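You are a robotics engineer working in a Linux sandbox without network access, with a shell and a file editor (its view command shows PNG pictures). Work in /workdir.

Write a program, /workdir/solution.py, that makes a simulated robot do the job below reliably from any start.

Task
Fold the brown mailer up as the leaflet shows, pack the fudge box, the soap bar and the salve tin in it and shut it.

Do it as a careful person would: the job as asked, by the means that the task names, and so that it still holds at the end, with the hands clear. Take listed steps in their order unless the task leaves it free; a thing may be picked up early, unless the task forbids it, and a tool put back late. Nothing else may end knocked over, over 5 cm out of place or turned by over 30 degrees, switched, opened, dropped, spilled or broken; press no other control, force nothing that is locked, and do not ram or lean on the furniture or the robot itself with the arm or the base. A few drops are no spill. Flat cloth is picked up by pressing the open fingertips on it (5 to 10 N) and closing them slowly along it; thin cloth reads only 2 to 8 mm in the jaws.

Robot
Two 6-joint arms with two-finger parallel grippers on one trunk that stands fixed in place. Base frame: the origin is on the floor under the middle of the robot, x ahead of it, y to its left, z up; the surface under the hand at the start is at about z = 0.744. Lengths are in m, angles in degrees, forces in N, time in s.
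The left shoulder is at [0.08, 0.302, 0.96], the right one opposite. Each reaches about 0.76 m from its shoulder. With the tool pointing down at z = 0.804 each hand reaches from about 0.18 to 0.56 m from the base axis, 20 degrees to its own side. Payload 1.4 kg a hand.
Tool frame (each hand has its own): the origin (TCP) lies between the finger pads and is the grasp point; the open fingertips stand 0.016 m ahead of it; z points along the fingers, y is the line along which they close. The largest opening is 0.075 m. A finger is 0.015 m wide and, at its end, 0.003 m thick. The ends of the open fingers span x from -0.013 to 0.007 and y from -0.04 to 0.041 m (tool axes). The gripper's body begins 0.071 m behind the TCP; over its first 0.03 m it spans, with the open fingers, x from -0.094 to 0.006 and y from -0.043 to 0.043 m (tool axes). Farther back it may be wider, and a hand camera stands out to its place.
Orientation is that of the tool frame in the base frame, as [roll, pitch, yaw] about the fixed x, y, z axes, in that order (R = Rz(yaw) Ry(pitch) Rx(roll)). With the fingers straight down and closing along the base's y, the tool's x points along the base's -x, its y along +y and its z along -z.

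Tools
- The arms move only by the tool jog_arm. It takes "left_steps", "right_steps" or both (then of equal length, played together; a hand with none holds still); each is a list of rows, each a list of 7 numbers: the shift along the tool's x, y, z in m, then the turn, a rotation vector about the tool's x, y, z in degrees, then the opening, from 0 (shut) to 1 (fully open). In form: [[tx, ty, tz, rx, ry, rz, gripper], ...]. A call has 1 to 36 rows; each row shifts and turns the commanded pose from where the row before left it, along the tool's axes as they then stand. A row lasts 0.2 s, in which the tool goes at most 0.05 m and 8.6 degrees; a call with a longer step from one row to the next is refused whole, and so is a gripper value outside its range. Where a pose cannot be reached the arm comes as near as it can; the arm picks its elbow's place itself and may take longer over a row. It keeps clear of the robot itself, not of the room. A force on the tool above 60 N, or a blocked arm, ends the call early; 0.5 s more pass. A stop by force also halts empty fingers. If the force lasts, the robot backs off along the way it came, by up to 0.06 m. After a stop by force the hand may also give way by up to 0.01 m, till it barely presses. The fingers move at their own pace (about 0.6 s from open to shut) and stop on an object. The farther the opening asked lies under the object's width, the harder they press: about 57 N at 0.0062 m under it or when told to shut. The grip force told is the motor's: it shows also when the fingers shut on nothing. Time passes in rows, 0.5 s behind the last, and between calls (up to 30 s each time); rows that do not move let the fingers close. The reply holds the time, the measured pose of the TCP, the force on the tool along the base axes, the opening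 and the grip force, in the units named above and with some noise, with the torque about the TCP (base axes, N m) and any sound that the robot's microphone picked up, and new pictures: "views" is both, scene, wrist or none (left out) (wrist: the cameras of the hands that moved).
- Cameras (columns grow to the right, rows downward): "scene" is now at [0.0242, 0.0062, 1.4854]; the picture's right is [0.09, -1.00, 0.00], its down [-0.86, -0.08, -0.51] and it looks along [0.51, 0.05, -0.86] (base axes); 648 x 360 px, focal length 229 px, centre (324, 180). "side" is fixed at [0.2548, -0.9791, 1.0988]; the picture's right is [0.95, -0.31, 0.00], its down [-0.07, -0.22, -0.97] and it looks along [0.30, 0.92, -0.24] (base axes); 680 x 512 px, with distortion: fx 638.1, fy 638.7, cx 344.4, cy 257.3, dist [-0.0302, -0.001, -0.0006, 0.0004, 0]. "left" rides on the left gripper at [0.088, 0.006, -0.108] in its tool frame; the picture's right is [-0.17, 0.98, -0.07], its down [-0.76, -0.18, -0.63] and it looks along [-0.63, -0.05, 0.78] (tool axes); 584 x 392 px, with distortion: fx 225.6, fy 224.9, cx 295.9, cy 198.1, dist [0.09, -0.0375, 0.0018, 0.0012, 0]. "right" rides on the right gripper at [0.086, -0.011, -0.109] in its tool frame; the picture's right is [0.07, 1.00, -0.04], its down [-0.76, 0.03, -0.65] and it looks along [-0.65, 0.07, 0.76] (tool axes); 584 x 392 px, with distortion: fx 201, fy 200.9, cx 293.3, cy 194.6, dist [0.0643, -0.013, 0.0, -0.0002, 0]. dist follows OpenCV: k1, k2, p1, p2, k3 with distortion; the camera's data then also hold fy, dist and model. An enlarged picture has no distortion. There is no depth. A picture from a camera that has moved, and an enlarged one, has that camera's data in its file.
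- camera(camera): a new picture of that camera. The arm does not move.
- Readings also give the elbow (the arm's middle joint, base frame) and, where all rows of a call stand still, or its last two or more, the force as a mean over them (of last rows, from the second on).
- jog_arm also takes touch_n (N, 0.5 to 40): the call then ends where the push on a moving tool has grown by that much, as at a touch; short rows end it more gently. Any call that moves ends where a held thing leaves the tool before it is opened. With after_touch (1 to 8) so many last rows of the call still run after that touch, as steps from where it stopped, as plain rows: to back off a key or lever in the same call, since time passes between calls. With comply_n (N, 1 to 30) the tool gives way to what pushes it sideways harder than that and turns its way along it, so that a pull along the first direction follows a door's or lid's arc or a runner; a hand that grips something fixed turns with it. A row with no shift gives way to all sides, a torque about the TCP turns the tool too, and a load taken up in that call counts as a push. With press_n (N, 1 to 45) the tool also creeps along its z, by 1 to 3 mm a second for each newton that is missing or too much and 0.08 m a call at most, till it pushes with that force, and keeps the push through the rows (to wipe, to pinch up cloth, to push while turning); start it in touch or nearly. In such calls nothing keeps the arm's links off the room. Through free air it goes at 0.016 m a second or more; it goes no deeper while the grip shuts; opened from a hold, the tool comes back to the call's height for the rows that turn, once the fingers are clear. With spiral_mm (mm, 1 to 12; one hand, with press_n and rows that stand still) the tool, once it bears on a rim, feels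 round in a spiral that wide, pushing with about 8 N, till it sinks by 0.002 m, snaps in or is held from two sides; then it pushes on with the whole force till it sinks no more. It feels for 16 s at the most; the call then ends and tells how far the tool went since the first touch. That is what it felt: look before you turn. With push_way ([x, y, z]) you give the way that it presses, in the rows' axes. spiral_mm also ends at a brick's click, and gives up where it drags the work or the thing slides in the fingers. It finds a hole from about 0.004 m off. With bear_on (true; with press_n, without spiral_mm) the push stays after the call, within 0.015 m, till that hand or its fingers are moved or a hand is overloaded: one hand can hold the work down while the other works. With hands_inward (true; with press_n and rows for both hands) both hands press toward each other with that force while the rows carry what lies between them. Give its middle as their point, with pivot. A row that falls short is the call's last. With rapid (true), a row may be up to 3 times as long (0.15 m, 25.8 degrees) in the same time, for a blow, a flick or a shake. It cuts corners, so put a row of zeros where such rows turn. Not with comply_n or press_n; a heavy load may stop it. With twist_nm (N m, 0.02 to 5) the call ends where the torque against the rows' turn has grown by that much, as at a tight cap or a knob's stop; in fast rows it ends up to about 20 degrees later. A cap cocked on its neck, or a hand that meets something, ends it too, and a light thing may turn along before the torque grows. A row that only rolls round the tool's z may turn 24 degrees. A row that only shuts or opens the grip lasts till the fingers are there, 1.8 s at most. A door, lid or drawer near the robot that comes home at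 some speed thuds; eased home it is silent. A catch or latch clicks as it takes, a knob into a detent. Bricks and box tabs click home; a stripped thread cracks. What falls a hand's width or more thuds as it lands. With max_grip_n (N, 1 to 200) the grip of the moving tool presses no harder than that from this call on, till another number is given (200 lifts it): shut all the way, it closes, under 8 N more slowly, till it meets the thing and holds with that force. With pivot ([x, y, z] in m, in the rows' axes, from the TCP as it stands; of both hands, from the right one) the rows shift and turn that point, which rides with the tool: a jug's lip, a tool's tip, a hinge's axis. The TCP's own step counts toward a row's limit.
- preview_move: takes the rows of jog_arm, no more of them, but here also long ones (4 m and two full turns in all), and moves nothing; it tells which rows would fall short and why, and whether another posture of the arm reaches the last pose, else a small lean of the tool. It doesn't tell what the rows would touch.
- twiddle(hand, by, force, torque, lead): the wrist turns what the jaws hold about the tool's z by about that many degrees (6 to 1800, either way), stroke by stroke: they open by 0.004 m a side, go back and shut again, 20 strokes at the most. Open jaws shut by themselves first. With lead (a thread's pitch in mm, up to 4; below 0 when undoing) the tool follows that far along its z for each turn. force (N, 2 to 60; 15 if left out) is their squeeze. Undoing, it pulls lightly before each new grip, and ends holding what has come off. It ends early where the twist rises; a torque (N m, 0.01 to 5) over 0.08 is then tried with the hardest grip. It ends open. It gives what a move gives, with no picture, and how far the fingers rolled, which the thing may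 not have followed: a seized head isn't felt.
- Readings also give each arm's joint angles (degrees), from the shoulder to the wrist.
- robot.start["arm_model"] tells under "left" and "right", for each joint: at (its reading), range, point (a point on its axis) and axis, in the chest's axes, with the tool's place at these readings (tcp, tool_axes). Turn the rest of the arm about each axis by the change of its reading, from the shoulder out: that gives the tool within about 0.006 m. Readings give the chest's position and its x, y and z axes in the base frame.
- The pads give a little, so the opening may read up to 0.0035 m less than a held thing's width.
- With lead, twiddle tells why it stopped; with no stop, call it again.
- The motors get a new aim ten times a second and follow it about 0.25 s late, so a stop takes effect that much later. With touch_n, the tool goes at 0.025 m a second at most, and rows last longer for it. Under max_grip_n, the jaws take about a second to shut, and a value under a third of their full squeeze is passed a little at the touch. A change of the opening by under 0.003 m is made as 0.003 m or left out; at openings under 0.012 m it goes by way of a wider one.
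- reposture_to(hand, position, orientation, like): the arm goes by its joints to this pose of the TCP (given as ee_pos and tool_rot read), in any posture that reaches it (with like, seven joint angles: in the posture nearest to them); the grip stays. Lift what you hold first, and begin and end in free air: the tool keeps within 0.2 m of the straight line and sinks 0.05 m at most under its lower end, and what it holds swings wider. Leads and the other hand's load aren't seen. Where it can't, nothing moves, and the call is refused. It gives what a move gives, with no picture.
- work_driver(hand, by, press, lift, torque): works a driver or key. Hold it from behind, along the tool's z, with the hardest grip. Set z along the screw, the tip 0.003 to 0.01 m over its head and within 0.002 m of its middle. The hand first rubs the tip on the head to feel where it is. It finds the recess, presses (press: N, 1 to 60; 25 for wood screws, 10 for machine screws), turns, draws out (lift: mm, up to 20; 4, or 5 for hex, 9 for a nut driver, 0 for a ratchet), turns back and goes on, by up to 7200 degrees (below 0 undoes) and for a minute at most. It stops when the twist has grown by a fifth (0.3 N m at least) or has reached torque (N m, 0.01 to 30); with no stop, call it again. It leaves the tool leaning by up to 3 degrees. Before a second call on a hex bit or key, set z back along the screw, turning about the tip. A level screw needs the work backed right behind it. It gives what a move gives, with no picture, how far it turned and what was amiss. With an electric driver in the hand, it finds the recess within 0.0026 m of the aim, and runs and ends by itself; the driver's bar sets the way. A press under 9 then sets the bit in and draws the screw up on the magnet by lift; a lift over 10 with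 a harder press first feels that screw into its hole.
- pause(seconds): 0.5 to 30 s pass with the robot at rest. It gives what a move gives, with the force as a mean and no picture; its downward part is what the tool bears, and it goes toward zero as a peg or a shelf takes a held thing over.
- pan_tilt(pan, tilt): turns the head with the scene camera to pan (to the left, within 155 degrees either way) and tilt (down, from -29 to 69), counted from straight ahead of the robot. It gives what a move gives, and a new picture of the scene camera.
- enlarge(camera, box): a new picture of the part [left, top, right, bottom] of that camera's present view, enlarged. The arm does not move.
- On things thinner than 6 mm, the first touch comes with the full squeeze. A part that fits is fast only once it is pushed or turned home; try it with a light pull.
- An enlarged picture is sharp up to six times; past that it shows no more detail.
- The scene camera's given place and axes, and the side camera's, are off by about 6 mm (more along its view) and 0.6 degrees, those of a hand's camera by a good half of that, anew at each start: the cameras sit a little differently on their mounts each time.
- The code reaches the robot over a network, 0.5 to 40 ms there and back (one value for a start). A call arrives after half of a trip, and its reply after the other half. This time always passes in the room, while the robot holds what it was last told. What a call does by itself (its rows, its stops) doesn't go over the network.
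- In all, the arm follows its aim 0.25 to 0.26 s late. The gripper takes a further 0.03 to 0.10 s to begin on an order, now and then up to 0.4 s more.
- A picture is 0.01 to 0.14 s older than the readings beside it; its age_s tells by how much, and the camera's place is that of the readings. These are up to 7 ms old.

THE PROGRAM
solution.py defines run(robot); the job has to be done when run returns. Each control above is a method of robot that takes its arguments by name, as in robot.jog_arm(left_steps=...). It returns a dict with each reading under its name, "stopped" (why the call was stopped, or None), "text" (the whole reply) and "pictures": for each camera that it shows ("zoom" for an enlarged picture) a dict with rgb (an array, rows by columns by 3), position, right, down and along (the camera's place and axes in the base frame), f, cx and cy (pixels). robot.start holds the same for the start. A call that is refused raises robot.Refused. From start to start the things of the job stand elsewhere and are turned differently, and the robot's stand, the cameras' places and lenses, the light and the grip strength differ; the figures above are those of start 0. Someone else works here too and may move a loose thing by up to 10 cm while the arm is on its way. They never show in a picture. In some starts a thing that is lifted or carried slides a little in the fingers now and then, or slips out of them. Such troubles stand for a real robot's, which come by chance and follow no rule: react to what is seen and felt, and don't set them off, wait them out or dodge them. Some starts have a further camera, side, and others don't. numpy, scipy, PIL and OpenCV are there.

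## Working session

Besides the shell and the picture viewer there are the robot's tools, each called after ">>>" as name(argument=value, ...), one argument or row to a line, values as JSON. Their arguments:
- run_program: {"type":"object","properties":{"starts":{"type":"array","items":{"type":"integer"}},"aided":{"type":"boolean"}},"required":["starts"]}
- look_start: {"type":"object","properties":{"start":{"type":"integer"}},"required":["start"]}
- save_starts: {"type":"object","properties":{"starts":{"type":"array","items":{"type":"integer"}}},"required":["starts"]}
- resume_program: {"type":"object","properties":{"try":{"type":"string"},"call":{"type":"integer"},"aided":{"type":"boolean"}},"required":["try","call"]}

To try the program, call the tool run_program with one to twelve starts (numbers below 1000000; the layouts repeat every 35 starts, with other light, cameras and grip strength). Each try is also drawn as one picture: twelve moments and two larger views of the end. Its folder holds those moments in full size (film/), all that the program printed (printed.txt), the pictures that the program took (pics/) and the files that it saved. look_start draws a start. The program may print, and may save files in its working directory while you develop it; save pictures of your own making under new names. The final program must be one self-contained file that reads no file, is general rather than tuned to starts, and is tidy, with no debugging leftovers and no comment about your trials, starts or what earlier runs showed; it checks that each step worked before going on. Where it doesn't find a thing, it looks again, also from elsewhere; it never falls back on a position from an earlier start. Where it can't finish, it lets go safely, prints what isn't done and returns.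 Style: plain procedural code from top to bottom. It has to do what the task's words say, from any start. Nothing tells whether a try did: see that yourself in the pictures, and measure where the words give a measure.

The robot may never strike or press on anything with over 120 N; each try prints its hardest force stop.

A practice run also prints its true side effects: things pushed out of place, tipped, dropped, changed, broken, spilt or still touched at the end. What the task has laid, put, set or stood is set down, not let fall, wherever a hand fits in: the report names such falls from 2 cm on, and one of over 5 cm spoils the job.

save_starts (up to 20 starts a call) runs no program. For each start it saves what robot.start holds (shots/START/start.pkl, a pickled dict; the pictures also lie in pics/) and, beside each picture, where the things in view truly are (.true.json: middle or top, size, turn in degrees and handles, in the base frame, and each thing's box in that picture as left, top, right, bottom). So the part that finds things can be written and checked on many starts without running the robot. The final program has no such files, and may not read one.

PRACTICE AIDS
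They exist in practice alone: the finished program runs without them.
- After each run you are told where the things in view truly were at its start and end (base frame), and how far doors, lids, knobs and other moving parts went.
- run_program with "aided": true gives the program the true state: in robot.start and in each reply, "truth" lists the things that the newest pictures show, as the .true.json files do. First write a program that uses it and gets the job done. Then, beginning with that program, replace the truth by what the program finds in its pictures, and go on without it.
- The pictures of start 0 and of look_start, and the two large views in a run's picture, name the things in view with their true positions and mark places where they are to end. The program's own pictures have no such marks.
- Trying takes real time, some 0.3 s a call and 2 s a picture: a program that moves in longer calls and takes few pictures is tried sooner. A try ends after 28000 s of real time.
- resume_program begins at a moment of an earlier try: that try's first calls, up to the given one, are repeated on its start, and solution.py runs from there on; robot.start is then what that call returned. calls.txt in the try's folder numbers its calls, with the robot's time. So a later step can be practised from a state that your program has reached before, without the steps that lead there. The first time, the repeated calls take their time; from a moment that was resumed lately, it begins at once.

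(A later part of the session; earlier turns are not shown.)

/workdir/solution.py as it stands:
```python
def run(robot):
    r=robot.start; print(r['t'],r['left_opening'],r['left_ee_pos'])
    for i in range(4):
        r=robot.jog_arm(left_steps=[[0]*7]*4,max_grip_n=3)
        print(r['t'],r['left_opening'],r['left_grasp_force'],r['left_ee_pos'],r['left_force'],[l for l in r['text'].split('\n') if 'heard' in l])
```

```bash
cd /workdir && cp hist/161.py solution.py && cat src/d_lay.py && cat src/c_items.py | head -40
```

```text
# ---------------------------------------------------------------- laying the blank square before the robot

def on(x, y, z):
    """A place on the mailer, in mm, as a point in the room."""
    return carry(state['mailer'], mm(x, y, z))


def raised(T, height):
    return pose(mm(0, 0, height)) @ T


def aside(hand, T):
    """A tool pose, moved out to the hand's own side of the work and turned as the arm turns."""
    tip, foot = carry(T, TIP), (0.06, 0.3 * SIDE[hand], 0)
    out = np.array([np.clip(tip[0], 0.35, 0.42), SIDE[hand] * max(0.28, SIDE[hand] * tip[1]), tip[2]])
    return tool_at(out, turn(Z, heading(out - foot) - heading(tip - foot)) @ T[:3, :3])


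def travel(targets, floor=110, gap=None):
    """Take hands to their poses. They turn beside the work, so many mm over the table, and come in from there."""
    paths = {}
    for hand, T in targets.items():
        start = aside(hand, state[hand]['aim']['pose'])
        paths[hand] = [stop(start)] + swing(hand, aside(hand, T), state['table'] + floor / 1000, gap, start) + [stop(T)]
    move(paths, spin=80)


def stand_by(*hands):
    """Hands wait beside the work, out of the scene camera's view of it."""
    move({hand: [stop(aside(hand, state[hand]['aim']['pose']))] for hand in hands})


def lift_off(*hands):
    """Hands stop pressing, where they have got to, and rise."""
    move({hand: [stop(tool_pose(hand)), stop(raised(tool_pose(hand), 95))] for hand in hands}, speed=0.12)


def can_go(hand, T, margin=6):
    """Whether the arm gets to a tool pose, and the hand keeps off the leaflet there, which leans back."""
    corners = carry(T, HAND_CORNERS)
    corners[:, 0] -= 0.3 * (corners[:, 2] - state['table'])
    return look_up('room', corners).min() > 0.012 and leeway(hand, T) > margin


def in_reach(hand, T):
    """Whether the robot lets the open hand come down to a tool pose, and to one a little nearer to its body."""
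    arm, near = dict(state[hand]), pose(-0.008 * X) @ T
    rows = [next_row(hand, aim) for aim in swing(hand, raised(near, 55), state['table'] + 0.055, 75) + [stop(near, 75)]]
    state[hand] = arm
    return 'fall short' not in call('preview_move', **{hand + '_steps': rows})['text']


def grip_pose(place, pitch, roll=0):
    """The tool pose that grips an item across its width, the fingers pitched toward its x."""
    R = place[:3, :3] @ turn(X, roll) @ axes((sin(pitch), 0, -cos(pitch)), x=-X)
    return tool_at(carry(place, mm(0, 0, -5)), R, TIP - mm(0, 0, 8))


def choose_grip(name, place, pitches):
    """The best hand, turn of the item's pose, pitch and roll for gripping it there; None if it is out of reach."""
    others = [item_corners(other, item['pose'], item['size']) for other, item in state['goods'].items() if other != name]
    turns = range(0, 360, 20) if name == 'salve tin' else (0, 180, 12, -12, 168, 192)
    hand, options = 'left' if place[1, 3] > 0 else 'right', []
    for yaw, pitch, roll in [(yaw, pitch, roll) for yaw in turns for pitch in pitches for roll in (0, 10, -10)]:
        T = grip_pose(place @ pose(axes=turn(Z, yaw)), pitch, roll)
        askew = (roll != 0) + (name != 'salve tin' and yaw % 180 != 0)
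        if can_go(hand, T, 5) and can_go(hand, raised(T, 60), 5) and not (askew and pitches == PACKING_PITCH):
            fingers = carry(T, mm(*[(x, y, z) for y in (-42, 42) for x, z in ((4, -5), (-3, 16), (-25, 0))]))
            crowded = sum(cv2.pointPolygonTest(cv2.convexHull(np.float32(corners[:, :2])), tuple(point[:2]), True) > -0.004
                          for corners in others for point in fingers)
            options.append((20 * crowded + 25 * askew + abs(pitch - 15) / 4 - min(leeway(hand, T), 30), yaw, pitch, roll))
    for _, yaw, pitch, roll in sorted(options)[:60]:
        if in_reach(hand, grip_pose(place @ pose(axes=turn(Z, yaw)), pitch, roll)):
            return hand, yaw, pitch, roll
    return None


def fly(hand, T, gap=None, **options):
    """Take a hand over the table to a pose beside the mailer."""
    return move({hand: swing(hand, T, state['table'] + 0.055, gap)}, speed=0.25, spin=70, **options)


def pick_up(name, pitches):
    """Grip an item and raise it. Returns the hand, the item's pose and the grip's; None if that didn't work."""
    for _ in range(4):
        place = state['goods'][name]['pose']
        choice = choose_grip(name, place, pitches)
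        if choice is None:
            return None
        hand, yaw, pitch, roll = choice
        place = place @ pose(axes=turn(Z, yaw))
        fly(hand, raised(grip_pose(place, pitch, roll), 55), 75, wait=0.4)
        item = see_item(name, *hand_camera(hand), distance_to(place[:, 3]) < 0.15)
        if item is None:
            return None
        state['goods'][name] = item
        turned = wrap(2 * heading(place[:3, :3].T @ item['pose'][:3, 0])) / 2 * (name != 'salve tin')
        if np.linalg.norm(offset(place, item['pose'])[0]) < 0.02 and abs(turned) < 12:
            break
    else:
        return None
    place = pose(item['pose'][:3, 3], turn(Z, turned + wrap(2 * yaw) / 2 * (name != 'salve tin')) @ place[:3, :3])
    grip = grip_pose(place, pitch, roll)
    move({hand: [stop(raised(grip, 40), min(75, 1000 * item['size'][1] + 22)), stop(raised(grip, 8)), stop(grip)]}, speed=0.1)
    width = 1
    while opening(hand) < width - 0.001:
        width = opening(hand)
        move({hand: [stop(grip, 0)]}, wait=0.6, max_grip_n=GOODS[name]['grip'] * (1 + min(state['slips'], 2) / 3))
    state['carrying'] = (hand, grip) if abs(width - item['size'][1]) < 0.008 else None
    if state['carrying'] and move({hand: [stop(raised(grip, 10)), stop(raised(grip, 40))]}, speed=0.08):
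        if abs(opening(hand) - width) < 0.003:
            item['size'] = item['size'] * (width + GOODS[name]['give']) / item['size'][1]
            return hand, place, grip
    open_and_rise(hand, 75)
    return None


def open_and_rise(hand, gap, height=60):
    state['carrying'] = None
    T = state[hand]['aim']['pose']
    move({hand: [stop(T, gap)] * 4 + [stop(raised(T, 10)), stop(raised(T, height))]}, speed=0.12, max_grip_n=200)


def set_down(hand, T, height=60, slack=16):
    """Lower what the hand carries till it stands, and let go. False if it slipped out before."""
    held = move({hand: [stop(raised(T, up)) for up in (14, 8, 4, 1, -2)]}, speed=0.1)
    open_and_rise(hand, 1000 * opening(hand) + slack, height)
    return held


HUB = np.array([0.396, 0.036])     # where the middle of the blank lies while it is turned
ANY_PITCH, PACKING_PITCH = (-30, -15, 0, 15, 32, 45), (35,)


def elbow_room(points):
    """How far the middle of an item lies from where it would be in the way of the folding."""
    busy = ((HUB, 0.33), (carry(wall_place(), mm(10, 325, 0)), 0.115), (carry(box_place(), mm(262, -8, 0)), 0.07))
    return np.min([np.linalg.norm(points[..., :2] - middle[:2], axis=-1) - radius for middle, radius in busy], 0)


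def free_places(name, side):
    """Poses on the table, near ones first, where an item is out of the way and easy to take again."""
    grid = table_grid(CELL) + TALL * Z
    needs = [state['inside'] - 0.075, state['room'] - 0.06, side * grid[..., 1] - 0.1]
    needs += [distance_to(item['pose'][:, 3]) - 0.115 for other, item in state['goods'].items() if other != name]
    wishes = [2 * elbow_room(grid), elbow_room(grid) - 0.04, state['room'] - 0.12, distance_to(on(0, 60, 0)) - 0.32,
              grid[..., 0] - 0.3, 0.56 - grid[..., 0]]
    cost = distance_to(state['goods'][name]['pose'][:, 3]) - 200 * np.minimum(needs, 0).sum(0) - 8 * np.minimum(wishes, 0).sum(0)
    spots = grid[::3, ::3].reshape(-1, 3)[cost[::3, ::3].argsort(None)[:12]]
    return [pose(spot, turn(Z, yaw)) for spot in spots for yaw in (0, 20, -20, 40, -40, 60, -60, 90, -90)]


def put_aside(name):
    """Move an item to where it is out of the way and can be gripped as the packing needs."""
    taken = pick_up(name, ANY_PITCH)
    if taken is not None:
        hand, place, grip = taken
        for spot in free_places(name, SIDE[hand]) + [pose(place[:3, 3])]:
            goal = spot @ pose(axes=place[:3, :3])
            T = goal @ inverse(place) @ grip
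            if can_go(hand, T) and can_go(hand, raised(T, 60)) and any(
                    can_go(hand, grip_pose(goal @ pose(axes=turn(Z, yaw)), PACKING_PITCH[0]), 15) for yaw in (0, 180)):
                break
        if fly(hand, raised(T, 40)):
            set_down(hand, T)
        else:
            open_and_rise(hand, 75)
    find_item(name)


def clear_table():
    """Find the goods, and move those aside that lie where the mailer is folded."""
    for name in GOODS:
        find_item(name)
    for name in sorted(GOODS, key=lambda name: -abs(state['goods'][name]['pose'][1, 3])):
        for _ in range(4):
            if elbow_room(state['goods'][name]['pose'][:3, 3]) < 0:
                put_aside(name)


MIDDLE = mm(0, 60, 0)      # the flat blank's centre of friction
SPREAD = 0.141             # how far from there the friction acts, in the mean


def edge_pushes():
    """Pushes on the blank's straight edges: the fingertip's place, the edge's outward direction, the push's way."""
    roomy = ~np.any([within(name, EDGE_POINTS + 0.016 * EDGE_OUTWARD, 0.012) for name in PANELS], 0)
    straight = np.all([np.any([within(name, EDGE_POINTS + s * np.cross(Z, EDGE_OUTWARD), 0.002) for name in PANELS], 0)
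                       for s in (-0.013, 0.013)], 0)
    return [((EDGE_POINTS[i] + 0.004 * EDGE_OUTWARD[i]) * (1, 1, 0), EDGE_OUTWARD[i], turn(Z, slant) @ -EDGE_OUTWARD[i])
            for i in np.flatnonzero(roomy & straight)[::2] for slant in (-18, 0, 18)]


def pushed(point, push, far):
    """How the blank moves, in its own frame, when a fingertip pushes a point of it so far."""
    rate = np.cross(point - MIDDLE, push)[2] / SPREAD ** 2 + 1e-6
    pivot = MIDDLE + np.cross(Z, push) / rate
    return about(pivot, Z, np.degrees(np.sign(rate) * far / np.linalg.norm(point - pivot)))


def glides(hand, T, ahead):
    """Whether fingertips that bear on the table slide that way, and don't dig in as the soft joints give."""
    frames = links(hand, true_angles(hand, T))
    levers = np.array([torques(hand, frames, carry(frames[-1], TIP), force) for force in (X, Y, Z)])
    stuck = np.linalg.solve(levers / STIFFNESS @ levers.T, ahead)
    return -stuck[2] < 0.5 * np.hypot(*stuck[:2]) and carry(T, SHUT_HAND_CORNERS)[:, 2].min() > state['table'] + 0.013


def pushing_poses(track):
    """A hand and its tool poses that take the shut fingertips along a track on the table; None if none does."""
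    for hand in sorted(HANDS, key=lambda hand: -SIDE[hand] * track[:, 1].mean()):
        outs = (track - (0.06, 0.3 * SIDE[hand], 0)) * (1, 1, 0)
        for roll, least in ((85, 5), (45, 0), (0, 0), (85, -15), (45, -12), (105, 42), (98, 47)):
            tilts = np.clip(250 * (np.linalg.norm(outs, axis=1) + 0.044 * cos(roll) - 0.47), least, 55)
            poses = [tool_at(point, axes(out * sin(tilt) - Z * cos(tilt), x=-out) @ turn(Z, -SIDE[hand] * roll))
                     for point, out, tilt in zip(track, unit(outs), tilts)]
            if (SIDE[hand] * track[:, 1] > -0.03).all() and all(
                    glides(hand, T, ahead) and can_go(hand, T, 8) and can_go(hand, raised(T, 60), 8)
                    for T, ahead in zip(poses, unit(np.gradient(track, axis=0)))):
                return hand, poses
    return None


def plan_push(goal, in_vain):
    """The push that brings the blank nearest to a pose, as a hand and its tool poses; None if none helps."""
    def cost(place):
        far = np.linalg.norm(carry(place, MIDDLE) - carry(goal, MIDDLE))
        return np.hypot(far + 5 * far ** 2, 0.005 * wrap(heading(place[:, 0]) - heading(goal[:, 0]))) + 5 * far ** 2

    def safety(place):
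        outline = carry(place, EDGE_POINTS[::3])
        return min(look_up('room', outline).min() - 0.025, look_up('inside', carry(place, MIDDLE)) - 0.08,
                   outline[:, 0].min() - 0.15, 0)

    start = state['mailer']
    options = [(cost(start @ pushed(point, push, far)) + 0.1 * far, point, outward, push, far)
               for point, outward, push in edge_pushes() for far in (0.012, 0.022, 0.035, 0.05, 0.07, 0.1, 0.13, 0.17, 0.21)]
    for after, point, outward, push, far in sorted(options, key=lambda option: option[0]):
        if after > cost(start):
            break
        if any(np.linalg.norm(carry(start, point) - spot) < 0.05 for spot in in_vain):
            continue
        places = [start @ pushed(point, push, u) for u in np.linspace(0, far, 2 + int(far / 0.03))]
        track = np.array([carry(start, point + 0.012 * outward)] + [carry(place, point) for place in places])
        apart = min(np.linalg.norm(track - item['pose'][:3, 3], axis=1).min() for item in state['goods'].values())
        if apart > 0.08 and look_up('inside', track).min() > 0.015 and min(map(safety, places)) > safety(start) - 0.004:
            found = pushing_poses(track)
            if found is not None:
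                state['expected'] = places[-1]
                return found
    return None


def push_blank(hand, poses):
    """Shut fingertips land on the table beside the blank and slide along their poses, unless they stick."""
    ways = unit(np.gradient([carry(T, TIP) for T in poses], axis=0))
    path = [stop(raised(T, -1), force=1.1 * ahead - 1.2 * Z) for T, ahead in zip(poses, ways)]
    travel({hand: raised(poses[0], 55)}, floor=55, gap=0)
    move({hand: [stop(raised(poses[0], up)) for up in (14, 6, 1, -3, -5)] + path[1:3]}, speed=0.1)
    for i in range(3, len(path), 2):
        if np.linalg.norm(lag(hand)) < 0.018:
            move({hand: path[i:i + 2]}, speed=0.1)
    back = pose(-0.005 * ways[-1]) @ tool_pose(hand)
    move({hand: [stop(back, force=-Z), stop(raised(back, 5)), stop(raised(back, 70))]}, speed=0.15)
    stand_by(hand)


def wall_place():
    """Where the mailer lies while its front and back walls are folded: side on, a flap toward each hand."""
    return pose((*HUB, state['table']), turn(Z, -14)) @ pose(-MIDDLE)


def box_place(x=0.41, yaw=-90):
    """Where the mailer stands from then on: its front toward the robot."""
    return pose((x, 0, state['table']), turn(Z, yaw))


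def astray(goal):
    """How far the mailer is from a pose, where 1 is a centimetre or three degrees."""
    shift, spin = np.linalg.norm(offset(state['mailer'] @ pose(MIDDLE), goal @ pose(MIDDLE)), axis=1)
    return max(shift / 0.01, np.degrees(spin) / 3)


def lay_square():
    """Push the flat blank, stroke by stroke, to where its front and back walls are folded."""
    in_vain = []
    locate_blank()
    for stroke in range(30):
        before = state['mailer']
        plan = plan_push(wall_place(), in_vain) if astray(wall_place()) > 1 + stroke / 30 else None
        if plan is None:
            break
        push_blank(*plan)
        locate_blank()
        in_vain = in_vain + [carry(plan[1][1], TIP)] if astray(before) < 0.6 else []
    require(astray(wall_place()) < 2.5, 'the flat mailer cannot be laid square')


# ---------------------------------------------------------------- finding the goods

CELL = 0.005
TALL = 0.02
GOODS = {   # usual size; colour as in tints(), and how much it varies; the grip it bears, and how far it gives in it
    'fudge box': {'size': (0.09, 0.042), 'tint': (0.45, 0.0, 0.95), 'spread': (0.22, 0.06, 0.3), 'grip': 3, 'give': 0.003},
    'soap bar': {'size': (0.07, 0.045), 'tint': (0.5, 0.22, 0.55), 'spread': (0.2, 0.09, 0.3), 'grip': 6, 'give': 0.001},
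    'salve tin': {'size': (0.052, 0.052), 'tint': (1.6, 0.25, 0.7), 'spread': (0.6, 0.2, 0.35), 'grip': 6, 'give': 0.001},
}


def disc(radius, hole=0):
    far = np.hypot(*np.mgrid[-radius:radius + 1, -radius:radius + 1])
    return ((far <= radius) & (far >= hole)).astype(np.uint8)


def averaged(image, stencil):
    return cv2.filter2D(image.astype(np.float32), -1, stencil / stencil.sum())


def bluish(rgb):
    return (warmth(rgb) < -0.025) & (rgb[..., 2] - rgb[..., 0] > 6)


def tints(rgb, table):
    """Red over blue against the table's, green over both, and lightness against the table's."""
    own, relative = np.log(rgb + 4), np.log((rgb + 4) / (table + 4))
    return np.stack([relative @ (1, 0, -1), own @ (-0.6, 1, -0.4), relative[..., 1]], -1)


def tint_doubt(name, rgb, table):
    return (((tints(rgb, table) - GOODS[name]['tint']) / GOODS[name]['spread']) ** 2).sum(-1)


def item_corners(name, place, size):
    angles = np.arange(0, 360, 20)
    ring = np.c_[cos(angles), sin(angles)] if name == 'salve tin' else np.array([(1, 1), (-1, 1), (-1, -1), (1, -1)])
    return carry(place, [(*corner, z) for corner in ring * size / 2 for z in (0, -0.8 * TALL)])
```

```bash
cd /workdir && cat src/a_base.py && cat dev/t_roll.py && wc -l src/*.py
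```

```text
"""Fold the brown mailer, pack the fudge box, the soap bar and the salve tin in it, and shut it.

Poses are 4 x 4 matrices in metres. Places on the mailer are given in millimetres in its own frame: the origin
lies on the table under the middle of its floor, y points to the lid and z up.
"""
import re

import cv2
import numpy as np
from scipy.optimize import least_squares
from scipy.spatial.transform import Rotation

X, Y, Z = np.eye(3)
HANDS = ('left', 'right')
SIDE = {'left': 1.0, 'right': -1.0}
OTHER = {'left': 'right', 'right': 'left'}
state = {}


# ---------------------------------------------------------------- geometry

def mm(*values):
    return np.array(values, float) / 1000


def unit(v):
    v = np.asarray(v, float)
    return v / np.linalg.norm(v, axis=-1, keepdims=True)


def sin(degrees):
    return np.sin(np.radians(degrees))


def cos(degrees):
    return np.cos(np.radians(degrees))


def wrap(degrees):
    return (degrees + 180) % 360 - 180


def heading(v):
    return np.degrees(np.arctan2(v[1], v[0]))


def turn(axis, degrees):
    return cv2.Rodrigues(unit(axis) * np.radians(degrees))[0]


def pose(place=(0, 0, 0), axes=np.eye(3)):
    T = np.eye(4)
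    T[:3, :3], T[:3, 3] = axes, place
    return T


def nudge(v):
    """The pose made of a shift and a rotation vector."""
    return pose(v[:3], cv2.Rodrigues(np.array(v[3:], float))[0])


def inverse(T):
    return pose(-T[:3, :3].T @ T[:3, 3], T[:3, :3].T)


def carry(T, points):
    return np.asarray(points, float) @ T[:3, :3].T + T[:3, 3]


def about(point, axis, degrees):
    R = turn(axis, degrees)
    return pose(point - R @ point, R)


def axes(z, x=None, y=None):
    """Axes with the given z, and x or y as near as may be to the given one."""
    z = unit(z)
    x = np.cross(y, z) if x is None else np.asarray(x, float)
    x = unit(x - z * (z @ x))
    return np.c_[x, np.cross(z, x), z]


def offset(A, B):
    """The shift and the rotation vector that lead from pose A to pose B."""
    return B[:3, 3] - A[:3, 3], Rotation.from_matrix(B[:3, :3] @ A[:3, :3].T).as_rotvec()


def between(A, B, share):
    shift, spin = offset(A, B)
    return pose(A[:3, 3] + share * shift, cv2.Rodrigues(share * spin)[0] @ A[:3, :3])


def require(condition, trouble):
    if not condition:
        raise RuntimeError(trouble)


# ---------------------------------------------------------------- the arms

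LOWEST = np.array([-148, -88, 20, -88, 2, -118.0])
HIGHEST = np.array([173, 118, 175, 88, 178, 118.0])
STIFFNESS = np.array([80, 80, 80, 10, 10, 10.0])    # of the joints' servos, N m / rad
FLEX = 0.08                                         # what the links give, as a share of what the servos give
STICTION = np.array([0.2, 0.4, 0.3, 0.27, 0.23, 0.24])
TIP = mm(-3, 0, 16)
HAND_CORNERS = mm(*[(x, s * y, z) for s in (-1, 1) for x, y, z in (
    (-10, 40, 16), (4, 40, 16), (-100, 45, -46), (-94, 48, -87), (6, 48, -57), (108, 25, -115), (80, 25, -92))])
SHUT_HAND_CORNERS = mm(*[(x, s * y, z) for s in (-1, 1) for x, y, z in ((-100, 27, -57), (-94, 48, -73), (6, 48, -73))])


def links(hand, q):
    """The frames of the six joints and of the tool."""
    s = SIDE[hand]
    T, frames = np.eye(4), []
    for place, axis, angle in (((0.06, 0.3 * s, 0.96), Z, -s * q[0]), ((0.02, 0, 0), Y, q[1]),
                               ((0, 0, 0.264), Y, q[2] - 90), ((0.245, 0, 0.06), Y, q[3] - 90),
                               ((0, 0, -0.074), X, s * (q[4] - 90)), ((0, 0, 0), Z, s * q[5]),
                               ((-0.044, 0, -0.1663), Y, 180)):
        T = T @ pose(place, turn(axis, angle))
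        frames.append(T)
    return frames


def joint_angles(hand, T):
    """The joint angles of an ideal arm for a tool pose; a pose that is too far gives a straight elbow."""
    s = SIDE[hand]
    x, z = T[:3, 0], T[:3, 2]
    wrist = T[:3, 3] - 0.1663 * z - 0.044 * x - (0.06, 0.3 * s, 0.96)
    out = unit(wrist * (1, 1, 0))
    across = np.cross(Z, out)
    link = unit(z - across * (across @ z))
    end = wrist - 0.074 * link - 0.02 * out
    upper, fore = 0.264, np.hypot(0.245, 0.06)
    bend = np.arccos(np.clip((end @ end - upper ** 2 - fore ** 2) / (2 * upper * fore), -1, 1))
    shoulder = np.arctan2(end @ out, end[2]) - np.arctan2(fore * np.sin(bend), upper + fore * np.cos(bend))
    elbow = bend + np.arctan2(0.06, 0.245)
    pitch = np.arctan2(link @ out, link[2]) - shoulder - elbow
    unrolled = np.cross(across, link)
    roll = -s * np.arctan2(np.cross(unrolled, x) @ z, unrolled @ x)
    return wrap(np.degrees([-s * np.arctan2(out[1], out[0]), shoulder, elbow, pitch,
                            np.pi / 2 + s * np.arcsin(across @ z), roll]))


def torques(hand, frames, point, force):
    """The joint torques that a force at a point on the hand makes."""
    s = SIDE[hand]
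    spindles = [F[:3, :3] @ a for F, a in zip(frames, (-s * Z, Y, Y, Y, s * X, s * Z))]
    levers = [point - F[:3, 3] for F in frames[:6]]
    return (np.cross(levers, force) * spindles).sum(1)


def sag(hand, q):
    frames = links(hand, q)
    return FLEX * np.degrees(torques(hand, frames, carry(frames[5], mm(0, 0, -25)), -14 * Z) / STIFFNESS)


def true_pose(hand, q, arm):
    """Where the tool is when the joints read q, given the arm's calibration."""
    return arm['base'] @ links(hand, q + arm['zeros'] + sag(hand, q))[-1]


def true_angles(hand, T):
    return joint_angles(hand, inverse(state[hand]['base']) @ T)


def leeway(hand, T):
    """The room that a tool pose leaves: degrees to the nearest joint limit, or mm to the robot's own stand."""
    q = true_angles(hand, T) - state[hand]['zeros']
    frames = links(hand, q)
    balls = np.r_[carry(frames[-1], mm((0, 0, 0), (88, 0, -108), (-44, 0, -75), (-44, 0, -166))), [frames[3][:3, 3]]]
    clear = 1000 * np.linalg.norm(np.maximum(balls[:, ::2] - (0.145, 0.92), 0), axis=1) - (35, 38, 62, 55, 35)
    return min((q - LOWEST).min(), (HIGHEST - q).min(), clear.min())


def read_pose(hand):
    reply = state['reply']
    return pose(reply[hand + '_ee_pos'], Rotation.from_euler('xyz', reply[hand + '_tool_rot'], True).as_matrix())


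def tool_pose(hand):
    return true_pose(hand, joint_angles(hand, read_pose(hand)), state[hand])


def opening(hand):
    return state['reply'][hand + '_opening']


def tool_at(point, R, part=TIP):
    """The tool pose with axes R that puts a part of the hand on a point."""
    return pose(point - R @ part, R)


# ---------------------------------------------------------------- moving

def call(name, **arguments):
    reply = getattr(state['robot'], name)(**arguments)
    if 'left_ee_pos' in reply:
        state['reply'] = reply
        state['clicks'] += sum(line.count('click') for line in reply['text'].splitlines() if line.startswith('heard'))
    return reply


def stop(T, gap=None, force=(0, 0, 0), part=TIP):
    """A point of a path: the tool pose, the opening in mm, and the force that a part of the hand exerts there."""
    return {'pose': T, 'gap': gap, 'force': np.array(force, float), 'part': part}


def next_row(hand, aim):
    """The jog row to an aim. It leads the soft joints by what their friction and the wanted force take."""
    arm = state[hand]
    q = true_angles(hand, aim['pose'])
    arm['lead'] = np.clip(arm['lead'] + 2 * (q - true_angles(hand, arm['aim']['pose'])), -STICTION, STICTION)
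    frames = links(hand, q)
    load = torques(hand, frames, carry(frames[-1], aim['part']), aim['force'])
    q = q - arm['zeros'] - sag(hand, q) + arm['lead'] + (1 + FLEX) * np.degrees(load / STIFFNESS)
    order = links(hand, np.clip(q, LOWEST + 0.5, HIGHEST - 0.5))[-1]
    shift, spin = offset(np.eye(4), inverse(arm['order']) @ order)
    arm['order'], arm['aim'] = order, aim
    return [float(v) for v in (*shift, *np.degrees(spin), np.clip(aim['gap'] / 75, 0, 1))]


def settle(hand):
    """Order an arm to stay where it is, so that the pose from which its next rows count is known."""
    for _ in range(4):
        reply = state['reply']
        state[hand].update(order=read_pose(hand), aim=stop(tool_pose(hand), 1000 * opening(hand)), lead=np.zeros(6))
        try:
            call('reposture_to', hand=hand, position=reply[hand + '_ee_pos'], orientation=reply[hand + '_tool_rot'],
                 like=reply[hand + '_joint angles'])
            return
        except state['robot'].Refused:
            away = [*read_pose(hand)[:3, :3].T @ mm(10, 10 * SIDE[hand], 10), 0, 0, 0, np.clip(opening(hand) / 0.075, 0, 1)]
            call('jog_arm', **{hand + '_steps': [[float(v) for v in away]]})


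def move(paths, speed=0.2, spin=40, wait=0, **options):
    """Take one or both hands through their stops, in step. Returns False if the robot ended the move early."""
    aims = {hand: [state[hand]['aim']] for hand in paths}
    for hand, (aim,) in aims.items():
        if not aim['force'].any():
            state[hand]['lead'] += 2 * (true_angles(hand, aim['pose']) - true_angles(hand, tool_pose(hand)))
    for i in range(max(len(path) for path in paths.values())):
        legs = {hand: (aims[hand][-1], path[min(i, len(path) - 1)]) for hand, path in paths.items()}
        seconds = 0.2
        for a, b in legs.values():
            far, wide = np.linalg.norm(offset(a['pose'], b['pose']), axis=1)
            seconds = max(seconds, far / speed, np.degrees(wide) / spin, np.linalg.norm(b['force'] - a['force']) / 30)
        count = int(np.ceil(seconds / 0.2 - 0.05))
        for hand, (a, b) in legs.items():
            gap = a['gap'] if b['gap'] is None else b['gap']
            for u in np.arange(1, count + 1) / count:
                aims[hand].append(stop(between(a['pose'], b['pose'], u), a['gap'] + u * (gap - a['gap']),
                                       a['force'] + u * (b['force'] - a['force']),
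                                       a['part'] if a['force'].any() and not b['force'].any() else b['part']))
    aims = {hand: path[1:] + path[-1:] * round(wait / 0.2) for hand, path in aims.items()}
    while len(aims[next(iter(aims))]):
        rows = {hand + '_steps': [next_row(hand, aim) for aim in path[:36]] for hand, path in aims.items()}
        steps = np.concatenate(list(rows.values()))
        rapid = np.linalg.norm(steps[:, :3], axis=1).max() > 0.049 or np.linalg.norm(steps[:, 3:6], axis=1).max() > 8.5
        reply = call('jog_arm', **rows, **options, **({'rapid': True} if rapid else {}))
        held = {hand: [state[hand]['aim']] for hand in HANDS}
        for hand in HANDS:
            if reply['stopped'] or hand + ' hand out of reach' in reply['text']:
                settle(hand)
        require(all(float(far) < 0.03 for far in re.findall(r'short by ([\d.]+) m', reply['text'])), 'an arm fell short')
        if reply['stopped']:
            flap_gave = re.search(r'row (\d+).*held thing left', reply['stopped'])
            require(flap_gave, 'an arm was stopped on its way')
            if state['carrying']:
                state['slips'] += 1
                return False
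            rest = {hand: path[min(int(flap_gave.group(1)), len(path)) - 1:] for hand, path in aims.items()}
            return move({**held, **rest}, speed, spin, **options)
        aims = {hand: path[36:] for hand, path in aims.items()}
    return True


def set_gap(hand, gap, **options):
    """Open or shut a hand where it is, and wait till the fingers are there."""
    move({hand: [dict(state[hand]['aim'], gap=value) for value in (None, gap, gap)]}, **options)


def swing(hand, T, floor, gap=None, start=None):
    """Stops along the joints' direct way to a pose, raised where the hand would come below a height."""
    start = state[hand]['aim']['pose'] if start is None else start
    a, b = true_angles(hand, start), true_angles(hand, T)
    path = []
    for u in np.linspace(0, 1, 2 + int(np.abs(b - a).max() / 14))[1:-1]:
        P = state[hand]['base'] @ links(hand, a + u * (b - a))[-1]
        path.append(stop(pose(Z * max(0, floor - carry(P, HAND_CORNERS)[:, 2].min())) @ P, gap))
    return path + [stop(T, gap)]


def park():
    """Both arms swing out of the scene camera's view."""
    move({hand: swing(hand, state[hand]['base'] @ links(hand, [-65, 5, 85, 75, 90, 0])[-1], 0.9, 75)
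          for hand in HANDS}, speed=0.5, spin=100)


def take_over(robot):
    state.clear()
    state.update(robot=robot, reply=robot.start, carrying=None, clicks=0, slips=0, goods={}, packed={}, locked=[])
    for hand in HANDS:
        state[hand] = {'base': np.eye(4), 'zeros': np.zeros(6), 'mount': np.eye(4)}
        settle(hand)
def slow(n=2):
    global work
    _w=work
    def work(hand,path,**o):
        for i in range(0,len(path),n):
            _w(hand,path[i:i+n],**(o if i+n>=len(path) else {k:v for k,v in o.items() if k!='wait'})); brief(hand)
    return _w
def brief(hand):
    a=state[hand]['aim']; fr=inverse(crease_frame(hand+' outer wall',0)); R=a['pose'][:3,:3]
    p=1000*carry(fr@tool_pose(hand),pad(R,way(-ACROSS[hand],0,0),1000*opening(hand))); e=1000*fr[:3,:3]@lag(hand); g=1000*opening(hand)
    call('camera',camera='scene'); call('camera',camera=hand); f=true_folds()
    print(DEV['n'],f"{p[0]:.0f},{p[2]:.0f} lag {e[0]:.0f},{e[2]:.0f} g{g:.0f}",*[f"{f[hand+' '+k]:.0f}" for k in ('outer wall','wall top','inner wall')],end=' | ')
def t_roll(robot,src,hand='left'):
    global work
    load2(robot,src); look=globals()["look"]=lambda h:None; hold_front(OTHER[hand]); raise_side(hand); w=slow(); roll_side(hand); print(); latch_side(hand); print()
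def t_sides(robot,src):
    load2(robot,src); globals()['look']=brief; fold_sides()
def t_sides(robot,src):
    load2(robot,src); globals()['look']=brief; globals()['some']=lambda *a:None
    try: fold_sides()
    except RuntimeError as e: print('FAILED',e)
def fine(hand,tag=''):
    a=state[hand]['aim']; Mi=inverse(state['mailer']); T=Mi@tool_pose(hand); r=state['reply']
    F=-Mi[:3,:3]@r.get(hand+'_mean force',r[hand+'_force'])
    call('camera',camera='scene'); call('camera',camera=hand); f=true_folds(); o,t,i=[f[hand+' '+k] for k in ('outer wall','wall top','inner wall')]
    tab=polar(65,o)+polar(6.9,o+t)+polar(65.8,o+t+i)+(98.3,0,1.5)
    print(DEV['n'],tag,'tip',np.round(1000*carry(T,TIP)),f"pitch {np.degrees(np.arctan2(T[1,2],-T[2,2])):.0f} tilt {ACROSS[hand]*np.degrees(np.arcsin(T[0,2])):.0f} g{1000*opening(hand):.1f}/{r[hand+"_grasp_force"]:.0f} F",np.round(F),f"{o:.1f} {t:.1f} {i:.1f} tab {tab[0]:.1f},{tab[2]:.1f}")
look=brief
def right_side(robot,src):
    load2(robot,src); state['locked']+=[n for n in JOINTS if 'left' in n and 'wing' not in n]; state['folds'].update(dict.fromkeys(state['locked'],90)); observe(folds_of('ear','k wall'))
def load3(robot,run,stage,n):
    """resume right after the observe that ended at call n"""
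    a,b=pickle.load(open(f'/workdir/runs/{run}/S_{stage}.pkl','rb')); state.clear(); state.update(a,robot=robot); DEV.update(b,t0=time.time(),n=n)
    state.update(pickle.load(open(glob.glob(f'/workdir/runs/{run}/V_{n+1:03d}_*')[0],'rb'))['state'])
  305 src/a_base.py
  297 src/b_model.py
  154 src/b_observe.py
  145 src/c_items.py
  298 src/d_lay.py
  273 src/e_walls.py
  198 src/f_sides.py
  113 src/g_pack.py
  151 src/h_lid.py
   62 src/i_run.py
 1996 total
```

```bash
cd /workdir; sed -n 68,82p runs/162_start195/calls.txt; ls runs/162_start195 | head -30; cat > solution.py <<'EOF'
import numpy as np
def run(robot):
    r=robot.start; g=r['left_opening']
    print('start',g)
    for k in range(10):
        g-=0.0032
        r=robot.jog_arm(left_steps=[[0,0,0,0,0,0,g/0.075]],max_grip_n=3)
        print(f"ord {g*1000:.1f} t {r['t']:.1f} op {r['left_opening']*1000:.1f} F {r['left_grasp_force']}", [l for l in r['text'].splitlines() if l.startswith('heard')])
    for k in range(3):
        r=robot.jog_arm(left_steps=[[0,0,0,0,0,0,0]]*3,max_grip_n=3)
        print(f"ord 0 t {r['t']:.1f} op {r['left_opening']*1000:.1f} F {r['left_grasp_force']}", [l for l in r['text'].splitlines() if l.startswith('heard')])
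EOF
```

```text
68 76.7 s jog_arm
69 76.7 s camera
70 76.8 s enlarge
71 77.0 s preview_move
72 80.6 s jog_arm
73 80.6 s camera
74 82.1 s jog_arm
75 83.8 s jog_arm
76 85.7 s jog_arm
77 87.6 s jog_arm
78 88.9 s jog_arm
79 91.0 s jog_arm
80 94.0 s jog_arm
81 94.0 s camera
82 94.1 s enlarge
B_447.pkl
B_475.pkl
B_504.pkl
H_605.pkl
S_back.pkl
S_box.pkl
S_cal.pkl
S_clear.pkl
S_ears.pkl
S_front.pkl
S_laid.pkl
S_packed.pkl
S_shut.pkl
S_wings.pkl
V_174_fold_front_wall.pkl
V_188_fold_back_wall.pkl
V_210_fold_back_wall.pkl
V_221_shift_mailer.pkl
V_228_slide.pkl
V_238_set_ears.pkl
V_248_set_ears.pkl
V_255_release.pkl
V_262_slide.pkl
V_272_set_ears.pkl
V_282_set_ears.pkl
V_289_release.pkl
V_297_slide.pkl
V_303_right_back_wall.pkl
V_319_raise_side.pkl
V_327_raise_side.pkl
```

>>> resume_program(
  try="162_start195",
  call=74,
)

```text
start 195: the program ran to its end; ended at 96 s after 13 calls; force stops 0; side effects: fudge is still touched; picture: runs/166_start195/film.png
truly, at the start (base frame, m): brown mailer middle [0.483, 0.014, 0.74], turned -59.0 degrees; fudge box middle [0.517, 0.261, 0.749], turned 97.0 degrees; brown mailer inside top [0.486, 0.016, 0.742], turned -59.0 degrees; soap bar middle [0.696, 0.271, 0.749], turned 2.0 degrees; salve tin middle [0.539, -0.289, 0.748], turned 110.0 degrees; brown mailer front wall middle [0.405, -0.033, 0.74], turned to 0.0 degrees (shut 90.0, open 0.0); brown mailer left front ear middle [0.343, 0.071, 0.74], turned to -0.0 degrees (shut 90.0, open 0.0); brown mailer right front ear middle [0.468, -0.136, 0.74], turned to -0.0 degrees (shut 90.0, open 0.0); brown mailer left outer wall middle [0.415, 0.126, 0.74], turned to -0.0 degrees (shut 90.0, open 0.0); brown mailer left wall top middle [0.396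, 0.157, 0.74], turned to 0.0 degrees (shut 90.0, open 0.0); brown mailer right outer wall middle [0.551, -0.098, 0.74], turned to -0.0 degrees (shut 90.0, open 0.0); brown mailer left inner wall middle [0.378, 0.187, 0.74], turned to 0.0 degrees (shut 90.0, open 0.0); brown mailer right wall top middle [0.569, -0.129, 0.74], turned to 0.0 degrees (shut 90.0, open 0.0); brown mailer back wall middle [0.561, 0.062, 0.74], turned to -0.0 degrees (shut 90.0, open 0.0); brown mailer right inner wall middle [0.587, -0.159, 0.74], turned to 0.0 degrees (shut 90.0, open 0.0); brown mailer left back ear middle [0.497, 0.164, 0.74], turned to 0.0 degrees (shut 90.0, open 0.0)
truly, at the end (base frame, m): brown mailer middle [0.483, 0.014, 0.74], turned -59.0 degrees; fudge box middle [0.515, 0.261, 0.749], turned 97.0 degrees; brown mailer inside top [0.486, 0.016, 0.742], turned -59.0 degrees; soap bar middle [0.696, 0.271, 0.749], turned 2.0 degrees; salve tin middle [0.539, -0.289, 0.748], turned 110.0 degrees; brown mailer left lid wing middle [0.581, 0.203, 0.74], turned to 0.0 degrees (shut 90.0, open 0.0); brown mailer left back ear middle [0.497, 0.164, 0.74], turned to 0.0 degrees (shut 90.0, open 0.0); brown mailer left inner wall middle [0.378, 0.187, 0.74], turned to 0.0 degrees (shut 90.0, open 0.0); brown mailer left wall top middle [0.396, 0.157, 0.74], turned to 0.0 degrees (shut 90.0, open 0.0); brown mailer left outer wall middle [0.415, 0.126, 0.74], turned to -0.0 degrees (shut 90.0, open 0.0); brown mailer lid middle [0.638, 0.108, 0.74], turned to -0.0 degrees (shut 90.0, open 0.0); brown mailer back wall middle [0.561, 0.062, 0.74], turned to -0.0 degrees (shut 90.0, open 0.0); brown mailer tuck flap middle [0.712, 0.153, 0.74], turned to -0.0 degrees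 (shut 90.0, open 0.0); brown mailer left front ear middle [0.343, 0.071, 0.74], turned to -0.0 degrees (shut 90.0, open 0.0); brown mailer right lid wing middle [0.696, 0.013, 0.74], turned to 0.0 degrees (shut 90.0, open 0.0); brown mailer front wall middle [0.405, -0.033, 0.74], turned to 0.0 degrees (shut 90.0, open 0.0)
truly, parts that move: brown mailer front wall turns from 90 (shut) to 0 (open) degrees: 0 at the start, 0 to 0 on the way, 0 at the end; brown mailer left front ear turns from 90 (shut) to 0 (open) degrees: -0 at the start, -0 to -0 on the way, -0 at the end; brown mailer right front ear turns from 90 (shut) to 0 (open) degrees: -0 at the start, -0 to -0 on the way, -0 at the end; brown mailer left outer wall turns from 90 (shut) to 0 (open) degrees: -0 at the start, -0 to -0 on the way, -0 at the end; brown mailer left wall top turns from 90 (shut) to 0 (open) degrees: 0 at the start, 0 to 0 on the way, 0 at the end; brown mailer right outer wall turns from 90 (shut) to 0 (open) degrees: -0 at the start, -0 to -0 on the way, -0 at the end; brown mailer left inner wall turns from 90 (shut) to 0 (open) degrees: 0 at the start, 0 to 0 on the way, 0 at the end; brown mailer right wall top turns from 90 (shut) to 0 (open) degrees: 0 at the start, 0 to 0 on the way, 0 at the end
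start 0.064
ord 60.8 t 82.8 op 60.1 F 0.1 []
ord 57.6 t 84.0 op 56.0 F 0.1 []
ord 54.4 t 85.3 op 53.1 F 0.1 []
ord 51.2 t 86.5 op 50.0 F 0.1 []
ord 48.0 t 87.8 op 47.0 F 0.0 []
ord 44.8 t 89.0 op 43.0 F 0.3 []
ord 41.6 t 90.3 op 42.1 F 0.1 []
ord 38.4 t 91.0 op 38.6 F 2.8 []
ord 35.2 t 91.7 op 38.6 F 2.3 []
ord 32.0 t 92.5 op 38.6 F 3.1 []
ord 0 t 93.6 op 38.6 F 2.6 []
ord 0 t 94.8 op 38.6 F 3.2 []
ord 0 t 95.9 op 38.6 F 2.4 []
```

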